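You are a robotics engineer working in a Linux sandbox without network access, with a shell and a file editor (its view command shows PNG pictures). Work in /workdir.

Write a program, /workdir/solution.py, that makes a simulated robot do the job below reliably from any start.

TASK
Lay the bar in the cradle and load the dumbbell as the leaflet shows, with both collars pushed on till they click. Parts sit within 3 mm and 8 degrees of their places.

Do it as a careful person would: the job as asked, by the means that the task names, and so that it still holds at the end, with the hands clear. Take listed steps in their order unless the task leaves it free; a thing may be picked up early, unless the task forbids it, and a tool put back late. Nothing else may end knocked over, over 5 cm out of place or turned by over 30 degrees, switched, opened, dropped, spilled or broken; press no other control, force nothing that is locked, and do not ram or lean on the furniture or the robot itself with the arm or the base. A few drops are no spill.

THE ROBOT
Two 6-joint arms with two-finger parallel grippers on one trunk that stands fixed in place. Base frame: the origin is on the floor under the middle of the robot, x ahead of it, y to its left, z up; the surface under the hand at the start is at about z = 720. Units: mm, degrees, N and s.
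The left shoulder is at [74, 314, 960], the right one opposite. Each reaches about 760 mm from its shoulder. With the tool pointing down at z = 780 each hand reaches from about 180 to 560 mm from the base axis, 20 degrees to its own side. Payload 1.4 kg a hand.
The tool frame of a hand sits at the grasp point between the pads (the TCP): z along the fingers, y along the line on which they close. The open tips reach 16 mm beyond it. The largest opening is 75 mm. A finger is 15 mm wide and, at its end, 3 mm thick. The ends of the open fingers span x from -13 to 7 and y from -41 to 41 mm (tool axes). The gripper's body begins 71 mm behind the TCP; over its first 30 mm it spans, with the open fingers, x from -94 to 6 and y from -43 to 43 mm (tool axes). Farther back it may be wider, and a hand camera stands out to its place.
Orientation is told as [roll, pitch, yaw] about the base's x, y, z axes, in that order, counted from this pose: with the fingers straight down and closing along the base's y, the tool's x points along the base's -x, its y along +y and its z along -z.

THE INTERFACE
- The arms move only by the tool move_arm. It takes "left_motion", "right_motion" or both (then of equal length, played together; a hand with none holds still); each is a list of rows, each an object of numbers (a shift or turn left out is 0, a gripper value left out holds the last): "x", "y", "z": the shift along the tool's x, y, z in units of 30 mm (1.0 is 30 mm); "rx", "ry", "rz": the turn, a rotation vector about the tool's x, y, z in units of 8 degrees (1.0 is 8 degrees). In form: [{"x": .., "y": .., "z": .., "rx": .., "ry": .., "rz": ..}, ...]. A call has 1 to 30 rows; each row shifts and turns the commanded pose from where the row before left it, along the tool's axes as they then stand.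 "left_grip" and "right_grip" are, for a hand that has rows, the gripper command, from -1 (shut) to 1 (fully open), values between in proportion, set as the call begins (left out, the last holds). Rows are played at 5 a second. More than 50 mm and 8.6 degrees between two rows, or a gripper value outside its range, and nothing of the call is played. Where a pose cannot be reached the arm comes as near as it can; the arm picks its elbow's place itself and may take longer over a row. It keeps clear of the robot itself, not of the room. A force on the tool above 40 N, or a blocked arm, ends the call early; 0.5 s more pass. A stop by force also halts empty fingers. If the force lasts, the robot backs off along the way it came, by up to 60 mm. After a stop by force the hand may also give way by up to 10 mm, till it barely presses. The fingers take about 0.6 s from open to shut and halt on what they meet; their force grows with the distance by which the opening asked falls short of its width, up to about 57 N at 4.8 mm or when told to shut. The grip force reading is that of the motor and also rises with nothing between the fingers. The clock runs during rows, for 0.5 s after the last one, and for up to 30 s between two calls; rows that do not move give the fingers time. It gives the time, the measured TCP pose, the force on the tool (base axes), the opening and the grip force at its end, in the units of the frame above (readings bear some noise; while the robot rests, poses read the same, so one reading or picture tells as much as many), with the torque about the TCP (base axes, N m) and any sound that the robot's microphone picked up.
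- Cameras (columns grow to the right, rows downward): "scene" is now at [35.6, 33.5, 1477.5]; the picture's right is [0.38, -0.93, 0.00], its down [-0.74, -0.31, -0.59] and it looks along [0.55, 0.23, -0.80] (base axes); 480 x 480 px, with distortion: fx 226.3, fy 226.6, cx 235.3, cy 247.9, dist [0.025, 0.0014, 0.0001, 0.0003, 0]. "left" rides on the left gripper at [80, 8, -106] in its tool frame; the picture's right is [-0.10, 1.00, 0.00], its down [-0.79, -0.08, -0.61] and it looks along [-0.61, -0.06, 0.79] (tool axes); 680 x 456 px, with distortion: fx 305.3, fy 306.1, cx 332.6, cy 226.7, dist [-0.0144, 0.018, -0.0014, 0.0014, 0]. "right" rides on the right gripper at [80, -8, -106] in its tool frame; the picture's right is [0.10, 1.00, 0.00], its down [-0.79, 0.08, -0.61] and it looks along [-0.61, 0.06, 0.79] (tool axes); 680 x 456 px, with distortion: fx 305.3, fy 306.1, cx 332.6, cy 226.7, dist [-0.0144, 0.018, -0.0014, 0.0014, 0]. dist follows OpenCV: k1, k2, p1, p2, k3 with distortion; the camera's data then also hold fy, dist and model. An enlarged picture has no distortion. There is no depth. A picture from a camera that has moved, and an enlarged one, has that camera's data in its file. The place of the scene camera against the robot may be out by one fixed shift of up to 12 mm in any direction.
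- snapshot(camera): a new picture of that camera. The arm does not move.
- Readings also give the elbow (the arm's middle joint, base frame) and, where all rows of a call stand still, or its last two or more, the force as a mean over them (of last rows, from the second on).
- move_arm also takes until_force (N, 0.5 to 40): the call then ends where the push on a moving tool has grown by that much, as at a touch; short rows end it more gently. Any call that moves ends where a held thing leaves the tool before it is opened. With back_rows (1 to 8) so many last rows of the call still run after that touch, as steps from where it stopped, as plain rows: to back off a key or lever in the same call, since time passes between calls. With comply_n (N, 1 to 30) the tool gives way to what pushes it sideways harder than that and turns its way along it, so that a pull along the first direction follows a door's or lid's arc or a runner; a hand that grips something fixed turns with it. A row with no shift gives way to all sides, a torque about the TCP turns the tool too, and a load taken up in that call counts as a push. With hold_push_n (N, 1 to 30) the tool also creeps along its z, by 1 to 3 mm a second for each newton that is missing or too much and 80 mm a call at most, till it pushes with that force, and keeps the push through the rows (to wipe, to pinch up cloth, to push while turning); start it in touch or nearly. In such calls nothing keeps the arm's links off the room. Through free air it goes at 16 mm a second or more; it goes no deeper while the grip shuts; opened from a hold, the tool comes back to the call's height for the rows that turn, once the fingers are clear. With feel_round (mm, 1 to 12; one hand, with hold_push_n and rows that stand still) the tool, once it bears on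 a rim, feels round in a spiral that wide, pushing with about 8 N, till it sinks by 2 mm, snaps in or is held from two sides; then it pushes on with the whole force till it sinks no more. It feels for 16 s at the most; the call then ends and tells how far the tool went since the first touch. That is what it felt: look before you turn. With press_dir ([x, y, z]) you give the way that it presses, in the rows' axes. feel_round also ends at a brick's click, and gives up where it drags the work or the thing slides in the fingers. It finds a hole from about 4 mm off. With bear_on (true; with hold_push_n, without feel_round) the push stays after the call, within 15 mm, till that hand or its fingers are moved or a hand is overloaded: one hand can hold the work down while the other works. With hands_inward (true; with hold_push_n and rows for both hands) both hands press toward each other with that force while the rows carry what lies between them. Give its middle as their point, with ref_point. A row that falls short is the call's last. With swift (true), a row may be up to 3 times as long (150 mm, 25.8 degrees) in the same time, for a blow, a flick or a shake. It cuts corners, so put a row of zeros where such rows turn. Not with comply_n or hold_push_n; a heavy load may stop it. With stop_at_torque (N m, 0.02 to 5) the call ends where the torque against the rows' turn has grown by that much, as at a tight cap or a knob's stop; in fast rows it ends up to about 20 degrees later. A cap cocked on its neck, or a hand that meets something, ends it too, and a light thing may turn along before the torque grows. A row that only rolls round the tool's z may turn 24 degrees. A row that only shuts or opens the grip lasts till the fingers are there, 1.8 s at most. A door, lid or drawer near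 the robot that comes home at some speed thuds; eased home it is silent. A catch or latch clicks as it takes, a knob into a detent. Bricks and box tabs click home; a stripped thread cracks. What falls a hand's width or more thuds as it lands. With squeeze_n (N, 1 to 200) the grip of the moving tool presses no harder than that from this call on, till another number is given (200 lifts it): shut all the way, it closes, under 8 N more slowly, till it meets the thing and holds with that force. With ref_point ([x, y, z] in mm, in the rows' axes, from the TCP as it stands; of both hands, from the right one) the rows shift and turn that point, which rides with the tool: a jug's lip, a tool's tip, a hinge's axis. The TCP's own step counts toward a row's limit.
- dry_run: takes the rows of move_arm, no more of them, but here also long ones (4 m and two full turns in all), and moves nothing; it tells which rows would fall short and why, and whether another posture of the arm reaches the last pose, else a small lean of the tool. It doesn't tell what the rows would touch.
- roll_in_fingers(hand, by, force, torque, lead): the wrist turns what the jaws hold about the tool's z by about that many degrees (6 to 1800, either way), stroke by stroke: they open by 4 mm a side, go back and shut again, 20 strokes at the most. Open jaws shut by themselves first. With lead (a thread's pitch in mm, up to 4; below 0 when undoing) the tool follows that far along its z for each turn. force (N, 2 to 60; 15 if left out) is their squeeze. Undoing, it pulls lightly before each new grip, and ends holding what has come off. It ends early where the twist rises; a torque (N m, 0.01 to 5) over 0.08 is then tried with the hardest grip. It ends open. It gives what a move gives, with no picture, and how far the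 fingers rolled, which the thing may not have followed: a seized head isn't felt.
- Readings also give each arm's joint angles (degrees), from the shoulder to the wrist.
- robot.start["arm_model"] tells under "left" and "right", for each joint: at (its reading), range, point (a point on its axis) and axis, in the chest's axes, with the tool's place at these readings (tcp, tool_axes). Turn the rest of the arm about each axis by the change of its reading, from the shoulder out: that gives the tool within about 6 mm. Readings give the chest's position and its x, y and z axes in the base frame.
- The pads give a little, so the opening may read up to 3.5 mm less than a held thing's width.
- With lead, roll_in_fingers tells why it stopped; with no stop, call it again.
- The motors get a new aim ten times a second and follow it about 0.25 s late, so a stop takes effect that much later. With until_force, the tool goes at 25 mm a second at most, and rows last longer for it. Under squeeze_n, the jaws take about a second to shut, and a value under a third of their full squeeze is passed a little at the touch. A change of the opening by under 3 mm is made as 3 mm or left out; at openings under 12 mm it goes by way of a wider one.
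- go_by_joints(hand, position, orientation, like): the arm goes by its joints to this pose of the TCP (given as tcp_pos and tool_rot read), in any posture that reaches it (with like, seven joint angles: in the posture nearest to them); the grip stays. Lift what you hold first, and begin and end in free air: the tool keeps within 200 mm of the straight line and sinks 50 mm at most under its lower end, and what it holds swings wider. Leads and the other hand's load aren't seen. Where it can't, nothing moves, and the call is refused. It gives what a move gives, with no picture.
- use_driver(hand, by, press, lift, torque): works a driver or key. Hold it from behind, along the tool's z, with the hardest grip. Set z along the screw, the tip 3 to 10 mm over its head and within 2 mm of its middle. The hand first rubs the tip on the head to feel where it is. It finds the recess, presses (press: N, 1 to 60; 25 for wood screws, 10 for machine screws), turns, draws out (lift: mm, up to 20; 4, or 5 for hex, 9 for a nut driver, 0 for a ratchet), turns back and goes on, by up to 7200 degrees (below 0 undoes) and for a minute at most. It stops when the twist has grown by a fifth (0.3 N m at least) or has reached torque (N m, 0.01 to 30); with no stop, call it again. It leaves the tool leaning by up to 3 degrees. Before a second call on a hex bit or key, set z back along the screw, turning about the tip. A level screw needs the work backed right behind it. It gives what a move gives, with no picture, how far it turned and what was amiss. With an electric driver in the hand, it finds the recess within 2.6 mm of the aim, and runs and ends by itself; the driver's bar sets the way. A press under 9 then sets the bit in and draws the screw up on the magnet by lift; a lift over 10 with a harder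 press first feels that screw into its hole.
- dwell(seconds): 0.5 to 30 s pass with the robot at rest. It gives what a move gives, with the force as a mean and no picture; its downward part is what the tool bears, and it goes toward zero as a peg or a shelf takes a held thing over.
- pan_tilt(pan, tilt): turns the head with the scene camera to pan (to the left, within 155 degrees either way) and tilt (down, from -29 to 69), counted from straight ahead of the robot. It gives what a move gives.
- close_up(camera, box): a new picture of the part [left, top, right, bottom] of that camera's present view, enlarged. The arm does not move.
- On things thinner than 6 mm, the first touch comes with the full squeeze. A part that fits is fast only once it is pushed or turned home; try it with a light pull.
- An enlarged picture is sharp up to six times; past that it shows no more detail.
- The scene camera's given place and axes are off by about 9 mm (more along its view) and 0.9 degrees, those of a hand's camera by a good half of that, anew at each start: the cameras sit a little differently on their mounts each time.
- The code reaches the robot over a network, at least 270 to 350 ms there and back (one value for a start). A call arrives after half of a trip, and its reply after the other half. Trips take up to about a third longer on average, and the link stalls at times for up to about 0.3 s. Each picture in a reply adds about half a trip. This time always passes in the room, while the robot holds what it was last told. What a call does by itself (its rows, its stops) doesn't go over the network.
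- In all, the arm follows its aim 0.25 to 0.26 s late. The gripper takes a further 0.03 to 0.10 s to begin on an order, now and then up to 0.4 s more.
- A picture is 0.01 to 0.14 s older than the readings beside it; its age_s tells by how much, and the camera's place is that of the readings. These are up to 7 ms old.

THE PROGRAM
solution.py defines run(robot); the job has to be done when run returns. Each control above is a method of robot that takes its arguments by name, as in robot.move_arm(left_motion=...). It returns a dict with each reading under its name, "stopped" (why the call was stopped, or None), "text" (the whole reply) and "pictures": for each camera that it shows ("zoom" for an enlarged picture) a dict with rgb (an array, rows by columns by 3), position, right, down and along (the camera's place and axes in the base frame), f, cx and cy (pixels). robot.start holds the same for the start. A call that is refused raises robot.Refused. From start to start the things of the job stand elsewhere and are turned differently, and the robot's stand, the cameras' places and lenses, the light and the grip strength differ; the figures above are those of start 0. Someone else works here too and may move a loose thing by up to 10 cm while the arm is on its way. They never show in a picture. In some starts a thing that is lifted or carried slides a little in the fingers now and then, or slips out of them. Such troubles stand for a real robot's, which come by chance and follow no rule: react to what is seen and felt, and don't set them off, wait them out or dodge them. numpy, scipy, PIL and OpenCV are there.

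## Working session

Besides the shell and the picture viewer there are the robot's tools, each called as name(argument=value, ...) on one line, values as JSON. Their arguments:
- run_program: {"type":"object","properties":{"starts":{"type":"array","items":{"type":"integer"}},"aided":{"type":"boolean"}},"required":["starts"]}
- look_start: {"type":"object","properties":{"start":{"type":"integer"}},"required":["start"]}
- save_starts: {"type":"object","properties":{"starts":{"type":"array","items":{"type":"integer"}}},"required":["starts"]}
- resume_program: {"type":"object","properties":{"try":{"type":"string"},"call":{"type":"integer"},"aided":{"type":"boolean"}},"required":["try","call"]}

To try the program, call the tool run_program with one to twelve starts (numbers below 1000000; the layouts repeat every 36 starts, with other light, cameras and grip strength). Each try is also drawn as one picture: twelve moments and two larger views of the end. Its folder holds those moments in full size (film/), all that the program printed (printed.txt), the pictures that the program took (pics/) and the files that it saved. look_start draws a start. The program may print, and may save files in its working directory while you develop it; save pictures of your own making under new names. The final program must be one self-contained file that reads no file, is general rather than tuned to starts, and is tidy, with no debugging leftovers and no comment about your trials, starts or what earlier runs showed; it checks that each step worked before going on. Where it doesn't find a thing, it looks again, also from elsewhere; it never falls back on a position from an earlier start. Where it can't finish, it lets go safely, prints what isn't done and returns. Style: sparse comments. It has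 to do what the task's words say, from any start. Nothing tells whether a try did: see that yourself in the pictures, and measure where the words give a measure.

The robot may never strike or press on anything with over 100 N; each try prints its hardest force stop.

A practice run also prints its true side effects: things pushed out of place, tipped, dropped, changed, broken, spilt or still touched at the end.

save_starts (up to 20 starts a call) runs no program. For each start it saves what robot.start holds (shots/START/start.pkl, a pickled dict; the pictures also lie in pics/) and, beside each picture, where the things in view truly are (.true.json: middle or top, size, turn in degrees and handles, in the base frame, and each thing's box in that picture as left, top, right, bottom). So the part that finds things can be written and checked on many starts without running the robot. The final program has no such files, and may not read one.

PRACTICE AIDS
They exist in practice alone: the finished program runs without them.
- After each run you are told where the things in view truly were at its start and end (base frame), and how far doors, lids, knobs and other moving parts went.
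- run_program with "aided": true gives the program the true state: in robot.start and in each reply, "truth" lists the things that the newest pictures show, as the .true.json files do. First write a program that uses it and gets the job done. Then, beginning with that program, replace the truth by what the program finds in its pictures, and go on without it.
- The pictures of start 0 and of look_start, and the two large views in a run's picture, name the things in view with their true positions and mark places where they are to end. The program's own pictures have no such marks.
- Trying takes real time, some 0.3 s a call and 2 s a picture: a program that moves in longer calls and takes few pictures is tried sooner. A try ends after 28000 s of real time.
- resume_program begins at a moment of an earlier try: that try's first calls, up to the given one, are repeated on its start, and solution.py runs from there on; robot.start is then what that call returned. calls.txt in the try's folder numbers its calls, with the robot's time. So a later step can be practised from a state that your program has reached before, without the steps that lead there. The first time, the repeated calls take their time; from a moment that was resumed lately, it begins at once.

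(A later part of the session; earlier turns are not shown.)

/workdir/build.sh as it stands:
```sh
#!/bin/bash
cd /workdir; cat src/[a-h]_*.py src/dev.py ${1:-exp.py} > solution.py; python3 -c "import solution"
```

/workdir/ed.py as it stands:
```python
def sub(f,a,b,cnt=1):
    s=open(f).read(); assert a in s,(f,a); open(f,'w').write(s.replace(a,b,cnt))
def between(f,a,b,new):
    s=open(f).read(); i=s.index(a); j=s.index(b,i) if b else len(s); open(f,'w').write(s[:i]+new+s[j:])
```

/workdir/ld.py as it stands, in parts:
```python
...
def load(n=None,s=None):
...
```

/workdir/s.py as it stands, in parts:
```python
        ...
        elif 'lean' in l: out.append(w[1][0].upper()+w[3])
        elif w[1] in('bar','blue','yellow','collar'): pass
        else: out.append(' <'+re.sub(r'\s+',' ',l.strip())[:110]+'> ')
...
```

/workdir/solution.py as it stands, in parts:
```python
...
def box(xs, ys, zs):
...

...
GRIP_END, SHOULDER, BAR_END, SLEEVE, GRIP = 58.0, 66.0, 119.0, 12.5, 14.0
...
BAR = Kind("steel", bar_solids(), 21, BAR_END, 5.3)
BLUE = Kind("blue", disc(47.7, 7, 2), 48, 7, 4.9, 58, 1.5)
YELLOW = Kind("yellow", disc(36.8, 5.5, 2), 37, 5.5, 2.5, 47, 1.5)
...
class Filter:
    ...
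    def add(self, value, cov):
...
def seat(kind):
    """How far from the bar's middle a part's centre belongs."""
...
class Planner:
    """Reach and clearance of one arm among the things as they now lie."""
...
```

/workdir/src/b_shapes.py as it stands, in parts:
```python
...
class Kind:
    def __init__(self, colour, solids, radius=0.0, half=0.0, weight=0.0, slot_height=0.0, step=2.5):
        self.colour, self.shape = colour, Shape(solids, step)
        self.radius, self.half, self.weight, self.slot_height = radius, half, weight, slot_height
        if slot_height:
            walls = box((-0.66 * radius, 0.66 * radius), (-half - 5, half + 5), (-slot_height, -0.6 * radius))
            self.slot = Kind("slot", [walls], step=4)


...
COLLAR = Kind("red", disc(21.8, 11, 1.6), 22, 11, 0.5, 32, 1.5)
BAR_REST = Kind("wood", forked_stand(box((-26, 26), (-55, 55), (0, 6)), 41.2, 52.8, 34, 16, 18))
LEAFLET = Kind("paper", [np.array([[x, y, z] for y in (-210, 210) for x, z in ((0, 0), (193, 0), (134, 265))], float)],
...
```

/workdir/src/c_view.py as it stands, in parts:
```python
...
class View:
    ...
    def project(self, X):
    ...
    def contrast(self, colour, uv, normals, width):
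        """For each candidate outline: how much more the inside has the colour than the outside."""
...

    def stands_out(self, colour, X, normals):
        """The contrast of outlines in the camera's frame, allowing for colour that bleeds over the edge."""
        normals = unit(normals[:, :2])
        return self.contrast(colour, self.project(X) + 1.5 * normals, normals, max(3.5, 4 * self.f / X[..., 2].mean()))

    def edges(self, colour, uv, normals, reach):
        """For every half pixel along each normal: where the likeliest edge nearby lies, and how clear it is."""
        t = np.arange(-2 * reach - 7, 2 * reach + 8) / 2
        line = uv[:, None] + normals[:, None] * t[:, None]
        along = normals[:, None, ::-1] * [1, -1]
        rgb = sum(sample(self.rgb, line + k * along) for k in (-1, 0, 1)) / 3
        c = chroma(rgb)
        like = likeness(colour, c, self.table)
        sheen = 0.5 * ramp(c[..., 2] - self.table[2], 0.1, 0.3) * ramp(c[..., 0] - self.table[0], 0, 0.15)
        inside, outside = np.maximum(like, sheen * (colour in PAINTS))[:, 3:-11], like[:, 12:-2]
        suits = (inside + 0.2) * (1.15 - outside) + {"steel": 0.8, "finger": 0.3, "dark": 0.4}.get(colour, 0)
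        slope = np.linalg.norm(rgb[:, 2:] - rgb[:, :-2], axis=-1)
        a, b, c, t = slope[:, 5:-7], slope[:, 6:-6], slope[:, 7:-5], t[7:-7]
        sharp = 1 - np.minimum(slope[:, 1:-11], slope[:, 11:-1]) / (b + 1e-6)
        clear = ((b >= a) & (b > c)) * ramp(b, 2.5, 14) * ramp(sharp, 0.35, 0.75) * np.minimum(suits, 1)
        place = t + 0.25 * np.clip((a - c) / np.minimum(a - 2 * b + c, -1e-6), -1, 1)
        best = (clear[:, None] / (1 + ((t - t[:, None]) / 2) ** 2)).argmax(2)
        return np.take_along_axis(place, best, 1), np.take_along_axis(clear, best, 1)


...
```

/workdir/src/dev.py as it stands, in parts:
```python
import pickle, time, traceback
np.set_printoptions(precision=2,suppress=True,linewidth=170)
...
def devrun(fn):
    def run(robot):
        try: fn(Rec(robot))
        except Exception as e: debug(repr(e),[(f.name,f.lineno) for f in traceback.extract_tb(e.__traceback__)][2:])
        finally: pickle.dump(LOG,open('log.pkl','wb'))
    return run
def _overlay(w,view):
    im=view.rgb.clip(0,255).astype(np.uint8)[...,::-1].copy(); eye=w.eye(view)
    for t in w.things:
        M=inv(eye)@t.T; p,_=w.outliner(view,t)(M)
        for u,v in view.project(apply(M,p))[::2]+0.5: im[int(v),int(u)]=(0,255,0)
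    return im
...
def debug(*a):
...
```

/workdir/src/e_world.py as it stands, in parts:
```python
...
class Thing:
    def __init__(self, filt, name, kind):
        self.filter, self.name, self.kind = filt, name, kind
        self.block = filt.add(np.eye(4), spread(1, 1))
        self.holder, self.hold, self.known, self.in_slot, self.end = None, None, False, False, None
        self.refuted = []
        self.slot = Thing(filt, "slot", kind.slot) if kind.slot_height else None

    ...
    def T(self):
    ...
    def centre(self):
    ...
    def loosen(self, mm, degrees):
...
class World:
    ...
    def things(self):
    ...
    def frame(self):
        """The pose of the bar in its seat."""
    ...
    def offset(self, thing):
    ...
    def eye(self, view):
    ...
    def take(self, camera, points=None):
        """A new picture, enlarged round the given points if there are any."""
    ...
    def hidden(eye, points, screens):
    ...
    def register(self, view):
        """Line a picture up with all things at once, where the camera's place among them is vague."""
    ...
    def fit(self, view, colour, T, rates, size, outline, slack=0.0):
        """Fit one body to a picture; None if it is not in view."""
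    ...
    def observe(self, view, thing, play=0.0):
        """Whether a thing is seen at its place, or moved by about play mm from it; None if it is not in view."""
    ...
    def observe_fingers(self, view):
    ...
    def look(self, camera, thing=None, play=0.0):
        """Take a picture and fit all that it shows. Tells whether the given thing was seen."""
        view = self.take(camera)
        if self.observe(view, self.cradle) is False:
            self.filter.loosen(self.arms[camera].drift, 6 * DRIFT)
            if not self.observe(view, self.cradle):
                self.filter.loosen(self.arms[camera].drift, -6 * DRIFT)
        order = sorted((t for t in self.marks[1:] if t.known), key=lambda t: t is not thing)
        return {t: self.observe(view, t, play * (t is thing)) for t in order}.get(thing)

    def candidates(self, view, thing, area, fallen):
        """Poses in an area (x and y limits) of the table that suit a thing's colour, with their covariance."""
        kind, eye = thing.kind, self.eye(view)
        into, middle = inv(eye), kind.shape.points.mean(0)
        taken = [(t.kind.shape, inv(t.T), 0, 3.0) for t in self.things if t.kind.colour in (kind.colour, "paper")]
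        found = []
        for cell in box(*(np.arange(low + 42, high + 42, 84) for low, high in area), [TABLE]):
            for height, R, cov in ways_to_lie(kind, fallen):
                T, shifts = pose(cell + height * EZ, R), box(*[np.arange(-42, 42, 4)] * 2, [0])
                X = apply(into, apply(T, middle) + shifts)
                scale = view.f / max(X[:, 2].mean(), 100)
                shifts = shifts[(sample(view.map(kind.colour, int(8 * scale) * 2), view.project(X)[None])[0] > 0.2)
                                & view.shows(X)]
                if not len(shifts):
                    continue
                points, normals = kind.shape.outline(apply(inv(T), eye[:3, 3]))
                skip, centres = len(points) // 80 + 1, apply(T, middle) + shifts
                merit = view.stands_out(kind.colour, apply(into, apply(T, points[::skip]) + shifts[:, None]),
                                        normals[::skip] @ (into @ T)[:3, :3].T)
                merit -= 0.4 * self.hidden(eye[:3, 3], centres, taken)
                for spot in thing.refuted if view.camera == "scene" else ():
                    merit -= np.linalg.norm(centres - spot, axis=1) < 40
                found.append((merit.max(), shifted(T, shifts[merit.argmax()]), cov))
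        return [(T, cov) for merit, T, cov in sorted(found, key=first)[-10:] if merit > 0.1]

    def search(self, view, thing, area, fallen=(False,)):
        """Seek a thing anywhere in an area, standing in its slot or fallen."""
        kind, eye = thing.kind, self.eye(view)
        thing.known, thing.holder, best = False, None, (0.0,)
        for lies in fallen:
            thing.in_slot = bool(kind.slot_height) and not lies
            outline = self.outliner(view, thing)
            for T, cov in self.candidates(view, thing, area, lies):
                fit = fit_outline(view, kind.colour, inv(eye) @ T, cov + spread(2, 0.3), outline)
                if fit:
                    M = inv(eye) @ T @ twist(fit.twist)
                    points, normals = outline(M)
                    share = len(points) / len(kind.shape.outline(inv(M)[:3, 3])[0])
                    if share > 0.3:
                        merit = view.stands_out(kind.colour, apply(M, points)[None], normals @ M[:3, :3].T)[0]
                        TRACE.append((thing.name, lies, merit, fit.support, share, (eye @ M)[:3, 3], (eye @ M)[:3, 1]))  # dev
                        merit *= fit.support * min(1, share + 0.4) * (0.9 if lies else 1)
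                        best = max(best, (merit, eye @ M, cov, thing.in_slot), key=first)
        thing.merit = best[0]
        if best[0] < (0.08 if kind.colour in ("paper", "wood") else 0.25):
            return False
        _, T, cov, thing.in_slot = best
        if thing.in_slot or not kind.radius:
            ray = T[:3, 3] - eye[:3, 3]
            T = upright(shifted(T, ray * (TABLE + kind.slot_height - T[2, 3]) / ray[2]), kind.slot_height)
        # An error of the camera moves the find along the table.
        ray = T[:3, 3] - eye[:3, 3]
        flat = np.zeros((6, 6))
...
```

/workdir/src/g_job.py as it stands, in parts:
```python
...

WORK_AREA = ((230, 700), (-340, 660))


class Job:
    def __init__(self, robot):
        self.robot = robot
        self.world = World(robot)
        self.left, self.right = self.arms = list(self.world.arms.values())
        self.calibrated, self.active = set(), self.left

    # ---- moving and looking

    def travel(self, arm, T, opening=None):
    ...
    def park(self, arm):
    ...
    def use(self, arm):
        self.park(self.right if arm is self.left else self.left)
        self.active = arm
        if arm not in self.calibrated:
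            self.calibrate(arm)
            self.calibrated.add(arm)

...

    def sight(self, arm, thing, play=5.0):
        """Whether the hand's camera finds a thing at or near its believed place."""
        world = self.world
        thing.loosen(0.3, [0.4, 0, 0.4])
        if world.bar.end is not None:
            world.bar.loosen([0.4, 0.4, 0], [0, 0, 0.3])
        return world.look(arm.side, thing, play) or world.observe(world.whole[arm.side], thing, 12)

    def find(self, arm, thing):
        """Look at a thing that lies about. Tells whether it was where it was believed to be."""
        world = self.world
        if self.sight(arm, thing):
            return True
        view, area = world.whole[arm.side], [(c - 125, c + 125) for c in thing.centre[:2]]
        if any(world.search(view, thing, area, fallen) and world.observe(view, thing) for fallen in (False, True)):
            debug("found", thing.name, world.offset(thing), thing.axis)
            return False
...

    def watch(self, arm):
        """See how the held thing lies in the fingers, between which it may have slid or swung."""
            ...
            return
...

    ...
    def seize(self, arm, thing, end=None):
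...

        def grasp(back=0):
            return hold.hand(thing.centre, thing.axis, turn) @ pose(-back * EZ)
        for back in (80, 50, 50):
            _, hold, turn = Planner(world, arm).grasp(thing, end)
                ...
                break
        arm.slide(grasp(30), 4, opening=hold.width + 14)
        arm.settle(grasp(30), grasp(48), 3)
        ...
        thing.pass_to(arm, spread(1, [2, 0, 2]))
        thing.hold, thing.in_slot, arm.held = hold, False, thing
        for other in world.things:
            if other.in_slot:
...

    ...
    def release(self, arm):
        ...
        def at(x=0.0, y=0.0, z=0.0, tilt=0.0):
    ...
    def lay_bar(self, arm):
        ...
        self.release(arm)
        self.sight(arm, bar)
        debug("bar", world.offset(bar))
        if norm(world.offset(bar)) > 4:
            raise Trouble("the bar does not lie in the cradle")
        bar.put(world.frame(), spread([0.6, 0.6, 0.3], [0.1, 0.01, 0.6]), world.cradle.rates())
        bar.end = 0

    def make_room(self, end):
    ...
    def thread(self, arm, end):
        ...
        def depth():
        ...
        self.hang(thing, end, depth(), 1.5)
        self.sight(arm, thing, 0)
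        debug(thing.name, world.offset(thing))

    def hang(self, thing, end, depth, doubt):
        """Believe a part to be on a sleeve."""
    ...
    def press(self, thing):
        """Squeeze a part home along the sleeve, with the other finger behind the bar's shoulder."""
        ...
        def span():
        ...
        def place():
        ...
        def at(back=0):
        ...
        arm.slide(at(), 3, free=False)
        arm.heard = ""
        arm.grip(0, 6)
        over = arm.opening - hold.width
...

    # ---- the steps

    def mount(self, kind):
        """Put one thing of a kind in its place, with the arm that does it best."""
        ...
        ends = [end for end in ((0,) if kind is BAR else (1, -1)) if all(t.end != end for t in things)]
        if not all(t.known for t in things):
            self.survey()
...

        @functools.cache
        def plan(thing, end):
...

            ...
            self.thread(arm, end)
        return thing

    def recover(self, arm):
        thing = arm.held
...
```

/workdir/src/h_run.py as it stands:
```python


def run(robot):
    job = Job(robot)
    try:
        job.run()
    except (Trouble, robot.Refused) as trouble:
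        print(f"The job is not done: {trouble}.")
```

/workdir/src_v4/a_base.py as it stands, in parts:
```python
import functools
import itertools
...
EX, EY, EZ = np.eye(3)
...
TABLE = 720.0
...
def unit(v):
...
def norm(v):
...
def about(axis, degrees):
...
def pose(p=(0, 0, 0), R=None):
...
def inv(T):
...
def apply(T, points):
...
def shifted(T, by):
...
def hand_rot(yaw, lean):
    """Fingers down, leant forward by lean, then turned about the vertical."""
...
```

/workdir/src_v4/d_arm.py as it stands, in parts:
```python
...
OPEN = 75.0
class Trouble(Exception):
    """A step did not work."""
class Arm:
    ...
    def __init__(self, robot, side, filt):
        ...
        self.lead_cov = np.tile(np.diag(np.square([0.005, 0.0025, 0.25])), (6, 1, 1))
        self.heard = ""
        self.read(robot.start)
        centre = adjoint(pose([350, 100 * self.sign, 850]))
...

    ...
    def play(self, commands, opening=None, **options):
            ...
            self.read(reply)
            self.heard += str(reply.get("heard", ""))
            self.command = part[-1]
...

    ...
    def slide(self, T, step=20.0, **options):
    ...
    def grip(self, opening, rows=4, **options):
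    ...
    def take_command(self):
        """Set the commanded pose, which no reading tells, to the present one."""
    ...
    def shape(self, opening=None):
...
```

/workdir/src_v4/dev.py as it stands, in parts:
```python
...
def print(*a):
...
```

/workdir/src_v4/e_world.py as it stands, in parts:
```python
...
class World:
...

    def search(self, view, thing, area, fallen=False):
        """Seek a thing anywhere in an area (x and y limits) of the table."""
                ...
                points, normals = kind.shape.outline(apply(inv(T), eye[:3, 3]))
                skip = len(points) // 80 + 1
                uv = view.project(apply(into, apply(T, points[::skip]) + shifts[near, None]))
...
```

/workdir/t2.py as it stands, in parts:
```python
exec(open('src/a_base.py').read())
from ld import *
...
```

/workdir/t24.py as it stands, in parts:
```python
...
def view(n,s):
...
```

View /workdir/tmp/m.png

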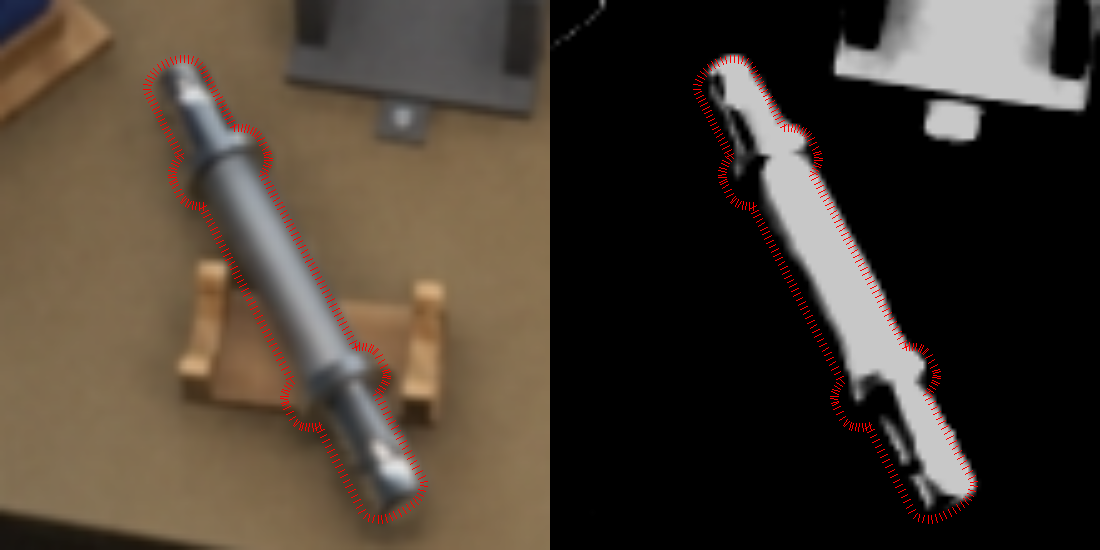

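```bash
cd /workdir && python3 - <<'E'
from ed import *
between('src/c_view.py',"    def stands_out","    def edges(self",'''    def stands_out(self, colour, X, normals):
        """The contrast of outlines in the camera's frame. The flanks of steel mirror the table."""
        normals, scale = unit(normals[:, :2]), self.f / X[..., 2].mean()
        uv = self.project(X) - (5 * scale * normals if colour == "steel" else 0)
        return self.contrast(colour, uv, normals, max(2.5, 4 * scale))

''')
E
./build.sh; export OMP_NUM_THREADS=1 OPENBLAS_NUM_THREADS=1; python3 t23.py
```

```text
(9, 12) cr75:2/0 bl65:7/3 bl69:5/2 ye79:3/2 ye64:3/2 co97:5/3 co87:4/1 ba37:3/0 ba53:5/0 12s
(9, 2) cr83:4/2 bl95:1/1 bl92:1/0 ye69:5/1 ye66:4/2 co91:2/1 co82:3/14 ba30:8/2 ba67:1/0 13s
(9, 24) cr75:3/0 bl75:4/1 bl72:4/0 ye77:4/2 ye72:5/0 co92:8/2 co84:10/78 ba40:8/4 ba45:1/0 13s
(9, 28) cr82:0/0 bl80:9/1 bl81:8/1 ye84:4/1 ye70:2/1 co93:9/9 co100:6/0 ba38:5/4 ba51:4/1 14s
(9, 33) cr86:6/0 bl83:2/0 bl78:2/1 ye60:10/0 ye57:11/0 co97:13/1 co73:3/78 ba29:11/3 ba24:221/83 14s
(13, 13) cr73:0/0 bl79:2/1 bl78:2/1 ye75:1/1 ye67:2/1 co73:2/2 co72:6/3 ba50:2/1 ba43:3/2 14s
(15, 30) cr81:0/0 bl86:4/0 bl79:3/1 ye80:3/1 ye77:2/1 co93:4/4 co83:3/3 ba33:7/1 ba64:0/0 14s
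(23, 4) cr81:1/3 bl93:4/1 bl91:4/0 ye79:2/0 ye73:3/1 co88:2/9 co86:11/5 ba46:6/1 ba70:0/1 13s
(23, 7) cr85:0/0 bl98:5/0 bl94:4/1 ye94:6/0 ye94:4/0 co97:7/3 co92:5/8 ba28:11/4 ba60:1/1 18s
(27, 10) cr70:8/0 bl87:10/1 bl85:8/0 ye80:10/0 ye69:10/2 co92:12/4 co84:12/0 ba35:6/1 ba71:7/1 13s
(27, 17) cr66:0/0 bl87:1/1 bl85:1/1 ye89:1/1 ye88:1/1 co92:4/0 co93:2/6 ba38:2/1 ba41:4/6 14s
(27, 29) cr87:3/0 bl96:5/0 bl93:4/1 ye90:3/1 ye86:5/0 co84:7/3 co83:5/0 ba38:13/1 ba76:1/0 14s
(27, 34) cr89:0/0 bl82:1/0 bl77:0/1 ye80:2/0 ye75:1/1 co85:9/0 co82:7/78 ba47:4/0 ba59:1/1 12s
(28, 0) cr80:1/0 bl79:3/1 bl72:2/2 ye54:2/1 ye52:3/1 co85:4/4 co57:7/1 ba41:8/3 ba60:1/2 16s
(28, 11) cr81:1/0 bl86:3/1 bl86:6/2 ye74:5/0 ye67:4/0 co76:8/88 co71:3/0 ba43:9/1 ba46:2/4 17s
(28, 14) cr81:1/0 bl73:5/1 bl58:6/1 ye83:7/1 ye82:5/1 co87:8/0 co85:8/2 ba40:13/1 ba63:2/1 15s
(28, 23) cr86:1/0 bl93:4/0 bl86:3/0 ye90:5/1 ye87:6/1 co85:7/0 co74:5/6 ba24:MISS ba34:6/2 18s
(28, 24) cr75:4/0 bl77:4/2 bl70:3/0 ye74:5/0 ye76:4/1 co94:7/4 co86:11/83 ba36:8/3 ba47:0/1 14s
(28, 3) cr78:2/0 bl85:1/0 bl78:1/1 ye89:2/0 ye84:2/2 co95:0/1 co85:6/3 ba39:2/1 ba71:2/0 16s
(28, 35) cr81:1/0 bl83:3/1 bl82:4/1 ye89:4/0 ye79:3/0 co90:11/8 co84:8/6 ba57:3/1 ba57:3/4 12s
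(28, 8) cr76:0/0 bl86:4/1 bl83:3/1 ye92:1/1 ye82:1/1 co95:4/7 co100:2/1 ba39:1/2 ba62:2/0 15s
```

```bash
cd /workdir && python3 - <<'E'
from ed import *
between('src/c_view.py',"    def stands_out","    def edges(self",'''    def stands_out(self, colour, X, normals):
        """The contrast of outlines given in the camera's frame."""
        return self.contrast(colour, self.project(X), unit(normals[:, :2]), max(2.5, 3 * self.f / X[..., 2].mean()))

''')
f='src/e_world.py'
sub(f,'''        taken = [(t.kind.shape, inv(t.T), 0, 3.0) for t in self.things if t.kind.colour in (kind.colour, "paper")]
''','')
sub(f,'''                merit -= 0.4 * self.hidden(eye[:3, 3], centres, taken)
                for spot in thing.refuted if view.camera == "scene" else ():
                    merit -= np.linalg.norm(centres - spot, axis=1) < 40
''','''                merit *= self.plausible(view, thing, apply(T, middle) + shifts)
''')
sub(f,"skip, centres = len(points) // 80 + 1, apply(T, middle) + shifts","skip = len(points) // 80 + 1")
sub(f,"    def candidates(",'''    def plausible(self, view, thing, centres):
        """Low for places where another thing accounts for the colour, or where a closer look found nothing."""
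        rivals = [(t.kind.shape, inv(t.T), 25 * (t.kind.colour == "wood"), 3.0)
                  for t in self.things if t.kind.colour in (thing.kind.colour, "paper")]
        odd = self.hidden(self.eye(view)[:3, 3], centres, rivals)
        for spot in thing.refuted if view.camera == "scene" else ():
            odd |= np.linalg.norm(centres - spot, axis=1) < 40
        return np.where(odd, 0.35, 1.0)

    def candidates(''')
sub(f,"merit *= fit.support * min(1, share + 0.4) * (0.9 if lies else 1)\n","merit *= fit.support * min(1, share + 0.4) * (0.9 if lies else 1)\n                        merit *= self.plausible(view, thing, apply(eye @ M, kind.shape.points.mean(0)[None]))[0]\n")
sub(f,'(0.08 if kind.colour in ("paper", "wood") else 0.25)','{"paper": 0.08, "wood": 0.13, "steel": 0.15}.get(kind.colour, 0.25)')
sub('src/b_shapes.py','Kind("slot"','Kind("wood"')
E
./build.sh; export OMP_NUM_THREADS=1 OPENBLAS_NUM_THREADS=1; python3 t23.py | awk '{print $1,$2,$8,$9,$10,$11,$12}' | paste - -
```

```text
(9, 12) co97:6/3 co57:14/70 ba34:2/0 ba53:5/0 12s	(9, 2) co91:3/1 co82:4/14 ba34:2/6 ba67:0/0 13s
(9, 24) co92:8/2 co84:10/78 ba39:8/4 ba45:1/0 13s	(9, 28) co93:10/9 co71:7/3 ba30:3/4 ba51:2/1 14s
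(9, 33) co97:10/1 co75:5/56 ba41:10/2 ba43:3/1 12s	(13, 13) co73:2/2 co72:6/3 ba50:2/1 ba43:3/3 11s
(15, 30) co93:4/4 co83:3/3 ba39:10/1 ba64:0/0 12s	(23, 4) co88:2/9 co86:11/5 ba48:6/1 ba70:0/1 11s
(23, 7) co97:9/3 co95:4/17 ba39:4/1 ba59:0/0 14s	(27, 10) co92:12/4 co84:12/0 ba43:5/1 ba71:7/1 11s
(27, 17) co92:4/0 co93:2/6 ba44:2/1 ba41:4/6 14s	(27, 29) co84:7/3 co83:5/0 ba50:13/2 ba76:1/0 12s
(27, 34) co85:9/0 co82:7/78 ba50:4/0 ba59:1/1 13s	(28, 0) co85:4/4 co61:7/19 ba38:8/3 ba60:1/2 16s
(28, 11) co76:8/88 co71:3/0 ba52:7/2 ba46:2/4 17s	(28, 14) co87:9/0 co85:8/2 ba46:10/5 ba63:2/1 15s
(28, 23) co85:8/0 co75:4/4 ba21:6/5 ba44:6/2 14s	(28, 24) co94:7/4 co86:11/83 ba37:3/4 ba47:0/1 13s
(28, 3) co95:0/1 co85:6/3 ba45:3/1 ba71:2/0 16s	(28, 35) co90:11/8 co84:8/6 ba57:3/0 ba58:3/4 12s
(28, 8) co95:5/7 co76:6/6 ba39:1/2 ba62:2/0 16s	
```

```bash
cd /workdir && python3 - <<'E'
from ed import *
f='src/g_job.py'
sub(f,"WORK_AREA = ((230, 700), (-340, 660))\n","WORK_AREA = ((230, 700), (-340, 660))\nWIDE_AREA = ((230, 780), (-600, 660))\n")
sub(f,"        self.calibrated, self.active = set(), self.left\n","        self.calibrated, self.active = set(), self.left\n        self.faults = (Trouble, robot.Refused, ValueError)\n")
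between(f,"        if arm not in self.calibrated:","    def sight(",'''        if arm not in self.calibrated and self.world.cradle.known:
            self.calibrate(arm)
            self.calibrated.add(arm)

    def overview(self, points, pan=10, tilt=56):
        for arm in self.arms:
            self.park(arm)
        self.robot.pan_tilt(pan=pan, tilt=tilt)
        self.world.take("scene")
        return self.world.take("scene", points)

    def survey(self):
        world, view = self.world, self.overview(box([260, 800], [-340, 620], [TABLE]))
        world.search(view, world.leaflet, ((500, 830), (-50, 400)))
        for thing in sorted(world.marks, key=lambda t: t is not world.bar):
            world.search(view, thing, WORK_AREA)

    def hover(self, arm, spot, turn=0, distance=150):
        """Point the hand's camera at a spot of the table."""
        middle = np.r_[spot[:2], TABLE + 30]
        heading = np.degrees(np.arctan2(*(middle - arm.chain.point[0])[1::-1]))
        poses = [pose(middle, hand_rot(heading / 2 + turn, lean)) @ pose(-distance * EZ) for lean in range(30, 66, 5)]
        self.travel(arm, min(poses, key=Planner(self.world, arm).strain), OPEN)

    def calibrate(self, arm):
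        """Learn how the arm's readings and its camera are off, from views of the things."""
        world = self.world
        plates = [t.centre for t in world.parts[BLUE if arm is self.left else YELLOW] if t.known]
        for turn, distance in ((0, 200), (25 * arm.sign, 150)):
            self.hover(arm, np.mean([world.cradle.centre] * 2 + plates, axis=0), turn, distance)
            view = world.take(arm.side)
            world.observe_fingers(view)
            world.register(view)
            for thing in world.marks:
                if thing.known:
                    world.observe(view, thing)

    def locate(self, thing):
        """Seek a lost thing from the head, then with each hand's camera all over the table."""
        world = self.world
        for area, pan, tilt in ((WORK_AREA, 10, 56), (WIDE_AREA, 0, 50)):
            if world.search(self.overview(box(*area, [TABLE]), pan, tilt), thing, area, True):
                debug("located", thing.name, world.offset(thing), thing.axis, thing.in_slot)
                return
        for arm, ys in ((self.left, (480, 280, 80)), (self.right, (-80, -280))):
            self.use(arm)
            for spot in box((350, 560), ys, [TABLE]):
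                self.hover(arm, spot, distance=230)
                world.look(arm.side)
                if self.spot(arm, thing, spot):
                    return
        raise Trouble(f"the {thing.name} is not found")

''')
between(f,"    def find(","    def watch(",'''    def spot(self, arm, thing, near):
        """Whether a thing can be made out, however it lies, around a place in the hand's last picture."""
        world, view = self.world, self.world.whole[arm.side]
        thing.known = bool(world.search(view, thing, [(c - 125, c + 125) for c in near[:2]], True)
                           and world.observe(view, thing))
        debug("spot", thing.name, thing.known, world.offset(thing), thing.axis, thing.in_slot)
        return thing.known

    def find(self, arm, thing):
        """Look at a thing that lies about. Tells whether it was where it was believed to be."""
        if self.sight(arm, thing):
            return True
        believed = thing.centre
        if not self.spot(arm, thing, believed):
            thing.refuted.append(believed)
            raise Trouble(f"the {thing.name} is not where it was")
        return False

''')
between(f,"        for back in (80, 50, 50):","        arm.slide(grasp(30)",'''        for back in (80, 50, 50, 50):
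            _, hold, turn = Planner(world, arm).grasp(thing, end)
            if hold:
                self.travel(arm, grasp(back), OPEN)
            else:
                self.hover(arm, thing.centre, distance=back + 80)
            if self.find(arm, thing) and back == 50:
                break
        else:
            raise Trouble(f"the {thing.name} is not clearly seen")
        if not hold:
            raise Trouble(f"the {thing.name} cannot be gripped as it lies")
''')
sub(f,"        thing.hold, thing.in_slot, arm.held = hold, False, thing\n","        thing.hold, thing.in_slot, thing.refuted = hold, False, []\n        arm.held, arm.gripped_at = thing, arm.T\n")
sub(f,"        bar.end = 0\n","        bar.end, bar.home = 0, True\n")
sub(f,'''        self.sight(arm, bar)
        debug("bar", world.offset(bar))
        if norm(world.offset(bar)) > 4:''','''        self.sight(arm, bar)
        debug("bar", world.offset(bar))
        if norm(world.offset(bar)) > 5:''')
sub(f,'''        self.sight(arm, thing, 0)
        debug(thing.name, world.offset(thing))
''','''        thing.home = self.sight(arm, thing, 0) and kind is BLUE and depth() < seat(kind) + 1.5
        debug(thing.name, world.offset(thing))
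''')
between(f,'        arm.heard = ""\n',"    # ---- the steps",'''        clicks = arm.clicks
        arm.grip(0, 6)
        over = arm.opening - hold.width
        debug("press", arm.side, round(cost, 1), apply(inv(world.bar.T) @ arm.T, hold.at), round(over, 1), "snap" * (arm.clicks - clicks))
        thing.home = -3.5 < over < (1.5 if arm.clicks > clicks else 0.7)
        for part in world.marks if thing.home else ():
            if part.end == end:
                self.hang(part, end, seat(part.kind), 0.5)
        arm.grip(span() + 14)
        arm.slide(at(55), 6)
        thing.loosen([0, 0 if thing.home else 4, 0], 0)
        if not self.sight(arm, thing, 0) and over < -3.5:
            thing.known, thing.end = False, None
            raise Trouble(f"the {thing.name} has come off the sleeve")
        if not thing.home:
            raise Trouble(f"the {thing.name} does not go home")

''')
between(f,"        if not all(t.known for t in things):","        @functools.cache",'''        if not any(t.known and t.end is None for t in things):
            self.locate(next(t for t in things if not t.known))
        loose = sorted((t for t in things if t.known and t.end is None),
                       key=lambda t: (not t.holder, abs(world.offset(t)[1])))

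''')
between(f,"        return thing\n\n    def recover",None,'''
    def advance(self, kind):
        """Get one more thing of a kind home."""
        def unseated():
            return [t for t in self.world.marks if t.end is not None and not t.home]
        if not unseated():
            self.mount(kind)
        for thing in unseated():
            self.press(thing)

    def recover(self, arm):
        """Get the hand clear after a step has failed, and see what has become of its load."""
        world, thing = self.world, arm.held
        arm.push = np.zeros(3)
        if not thing:
            arm.grip(arm.opening + 14)
            if arm.T[2, 3] < TABLE + 140:
                arm.slide(arm.T @ pose(-40 * EZ), 6)
            return
        arm.grip(0)
        x, y, z = world.offset(thing)
        end, threaded = int(np.sign(y)), BAR_END + thing.kind.half - abs(y)
        on_sleeve = world.bar.home and np.hypot(x, z) < 12 and threaded > -8
        if arm.opening > thing.hold.width - 5:
            if on_sleeve:
                arm.slide(shifted(arm.T, end * (threaded + 14) * world.bar.axis), 4, free=False)
            arm.slide(shifted(arm.T, np.clip(TABLE + 125 - thing.centre[2], 0, 45) * EZ), 6)
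            return
        self.release(arm)
        if on_sleeve and threaded > thing.kind.half:
            self.hang(thing, end, abs(y), 4)
        else:
            thing.loosen(5, 5)
            self.hover(arm, thing.centre)
            world.look(arm.side)
            self.spot(arm, thing, thing.centre)

    def persist(self, step, *arguments):
        for tries_left in range(5, -1, -1):
            try:
                return step(*arguments)
            except self.faults as trouble:
                debug("TROUBLE", trouble)
                with contextlib.suppress(*self.faults):
                    self.recover(self.active)
                if not tries_left:
                    raise

    def work(self):
        world = self.world
        for arm in self.arms:
            arm.take_command()
        self.persist(self.survey)
        if not world.cradle.known:
            self.persist(self.locate, world.cradle)
        self.persist(self.advance, BAR)
        for end in (1, -1):
            self.persist(self.make_room, end)
        for kind, parts in world.parts.items():
            while not all(part.home for part in parts):
                self.persist(self.advance, kind)

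    def put_back(self, arm):
        self.travel(arm, shifted(arm.gripped_at, 45 * EZ))
        arm.slide(arm.gripped_at, 3, free=False)
        self.release(arm)

    def finish(self):
        """Leave the hands empty and clear, and tell what a last look finds amiss."""
        world = self.world
        with contextlib.suppress(*self.faults):
            self.persist(lambda: self.active.held and self.put_back(self.active))
            view = self.persist(self.overview, apply(world.frame(), box([-90, 90], [-140, 140], [-70, 50])))
            for thing in world.marks:
                if thing.home or thing is world.cradle:
                    thing.home = world.observe(view, thing) is not False
                    debug("last", thing.name, thing.merit)
        for thing in world.marks:
            if thing.kind.radius and not thing.home:
                print(f"Not done: a {thing.name} is not seen in its place.")
        if sum(arm.clicks for arm in self.arms) < 2:
            print("Not done: fewer than two collars were heard to click.")
''')
sub(f,"except self.faults as trouble:\n                debug(\"TROUBLE\", trouble)","except self.faults:\n                debug(\"TROUBLE\", repr(sys.exc_info()[1])[8:])")
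sub('src/dev.py',"import pickle,","import sys, pickle,")
open('src/h_run.py','w').write('''

def run(robot):
    job = Job(robot)
    try:
        job.work()
    except job.faults as trouble:
        print(f"The job cannot be finished: {trouble}.")
    job.finish()
''')
open('exp.py','w').write('print=debug\nrun=devrun(run)\n')
sub('src/a_base.py',"import functools","import contextlib\nimport functools")
f='src/d_arm.py'
sub(f,'        self.heard = ""\n','        self.clicks, self.gripped_at = 0, None\n')
sub(f,'self.heard += str(reply.get("heard", ""))','self.clicks += any(word in str(reply.get("heard")) for word in ("snap", "click"))')
f='src/e_world.py'
sub(f,"        self.holder, self.hold, self.known, self.in_slot, self.end = None, None, False, False, None\n","        self.known = self.in_slot = self.home = False\n        self.holder = self.hold = self.end = None\n")
sub(f,"area, fallen=(False,)):","area, fallen=False):")
sub(f,'"""Seek a thing anywhere in an area, standing in its slot or fallen."""','"""Seek a thing anywhere in an area; a part is sought in a slot and, on request, as fallen."""')
sub(f,"for lies in fallen:","for lies in (False, True) if fallen and kind.slot_height else (False,):")
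sub(f,"        if self.observe(view, self.cradle) is False:","        if self.cradle.known and self.observe(view, self.cradle) is False:")
sub('s.py',"elif w[1] in('bar','blue','yellow','collar'): pass","elif w[1]=='last': out.append(' '+w[-1][2:4])\n        elif w[1] in('bar','blue','yellow','collar','low','drawn'): pass")
E
./build.sh; python3 smoke.py; python3 -m pyflakes solution.py | head
```

```text
smoke ok to 22
python3.13: No module named pyflakes
```

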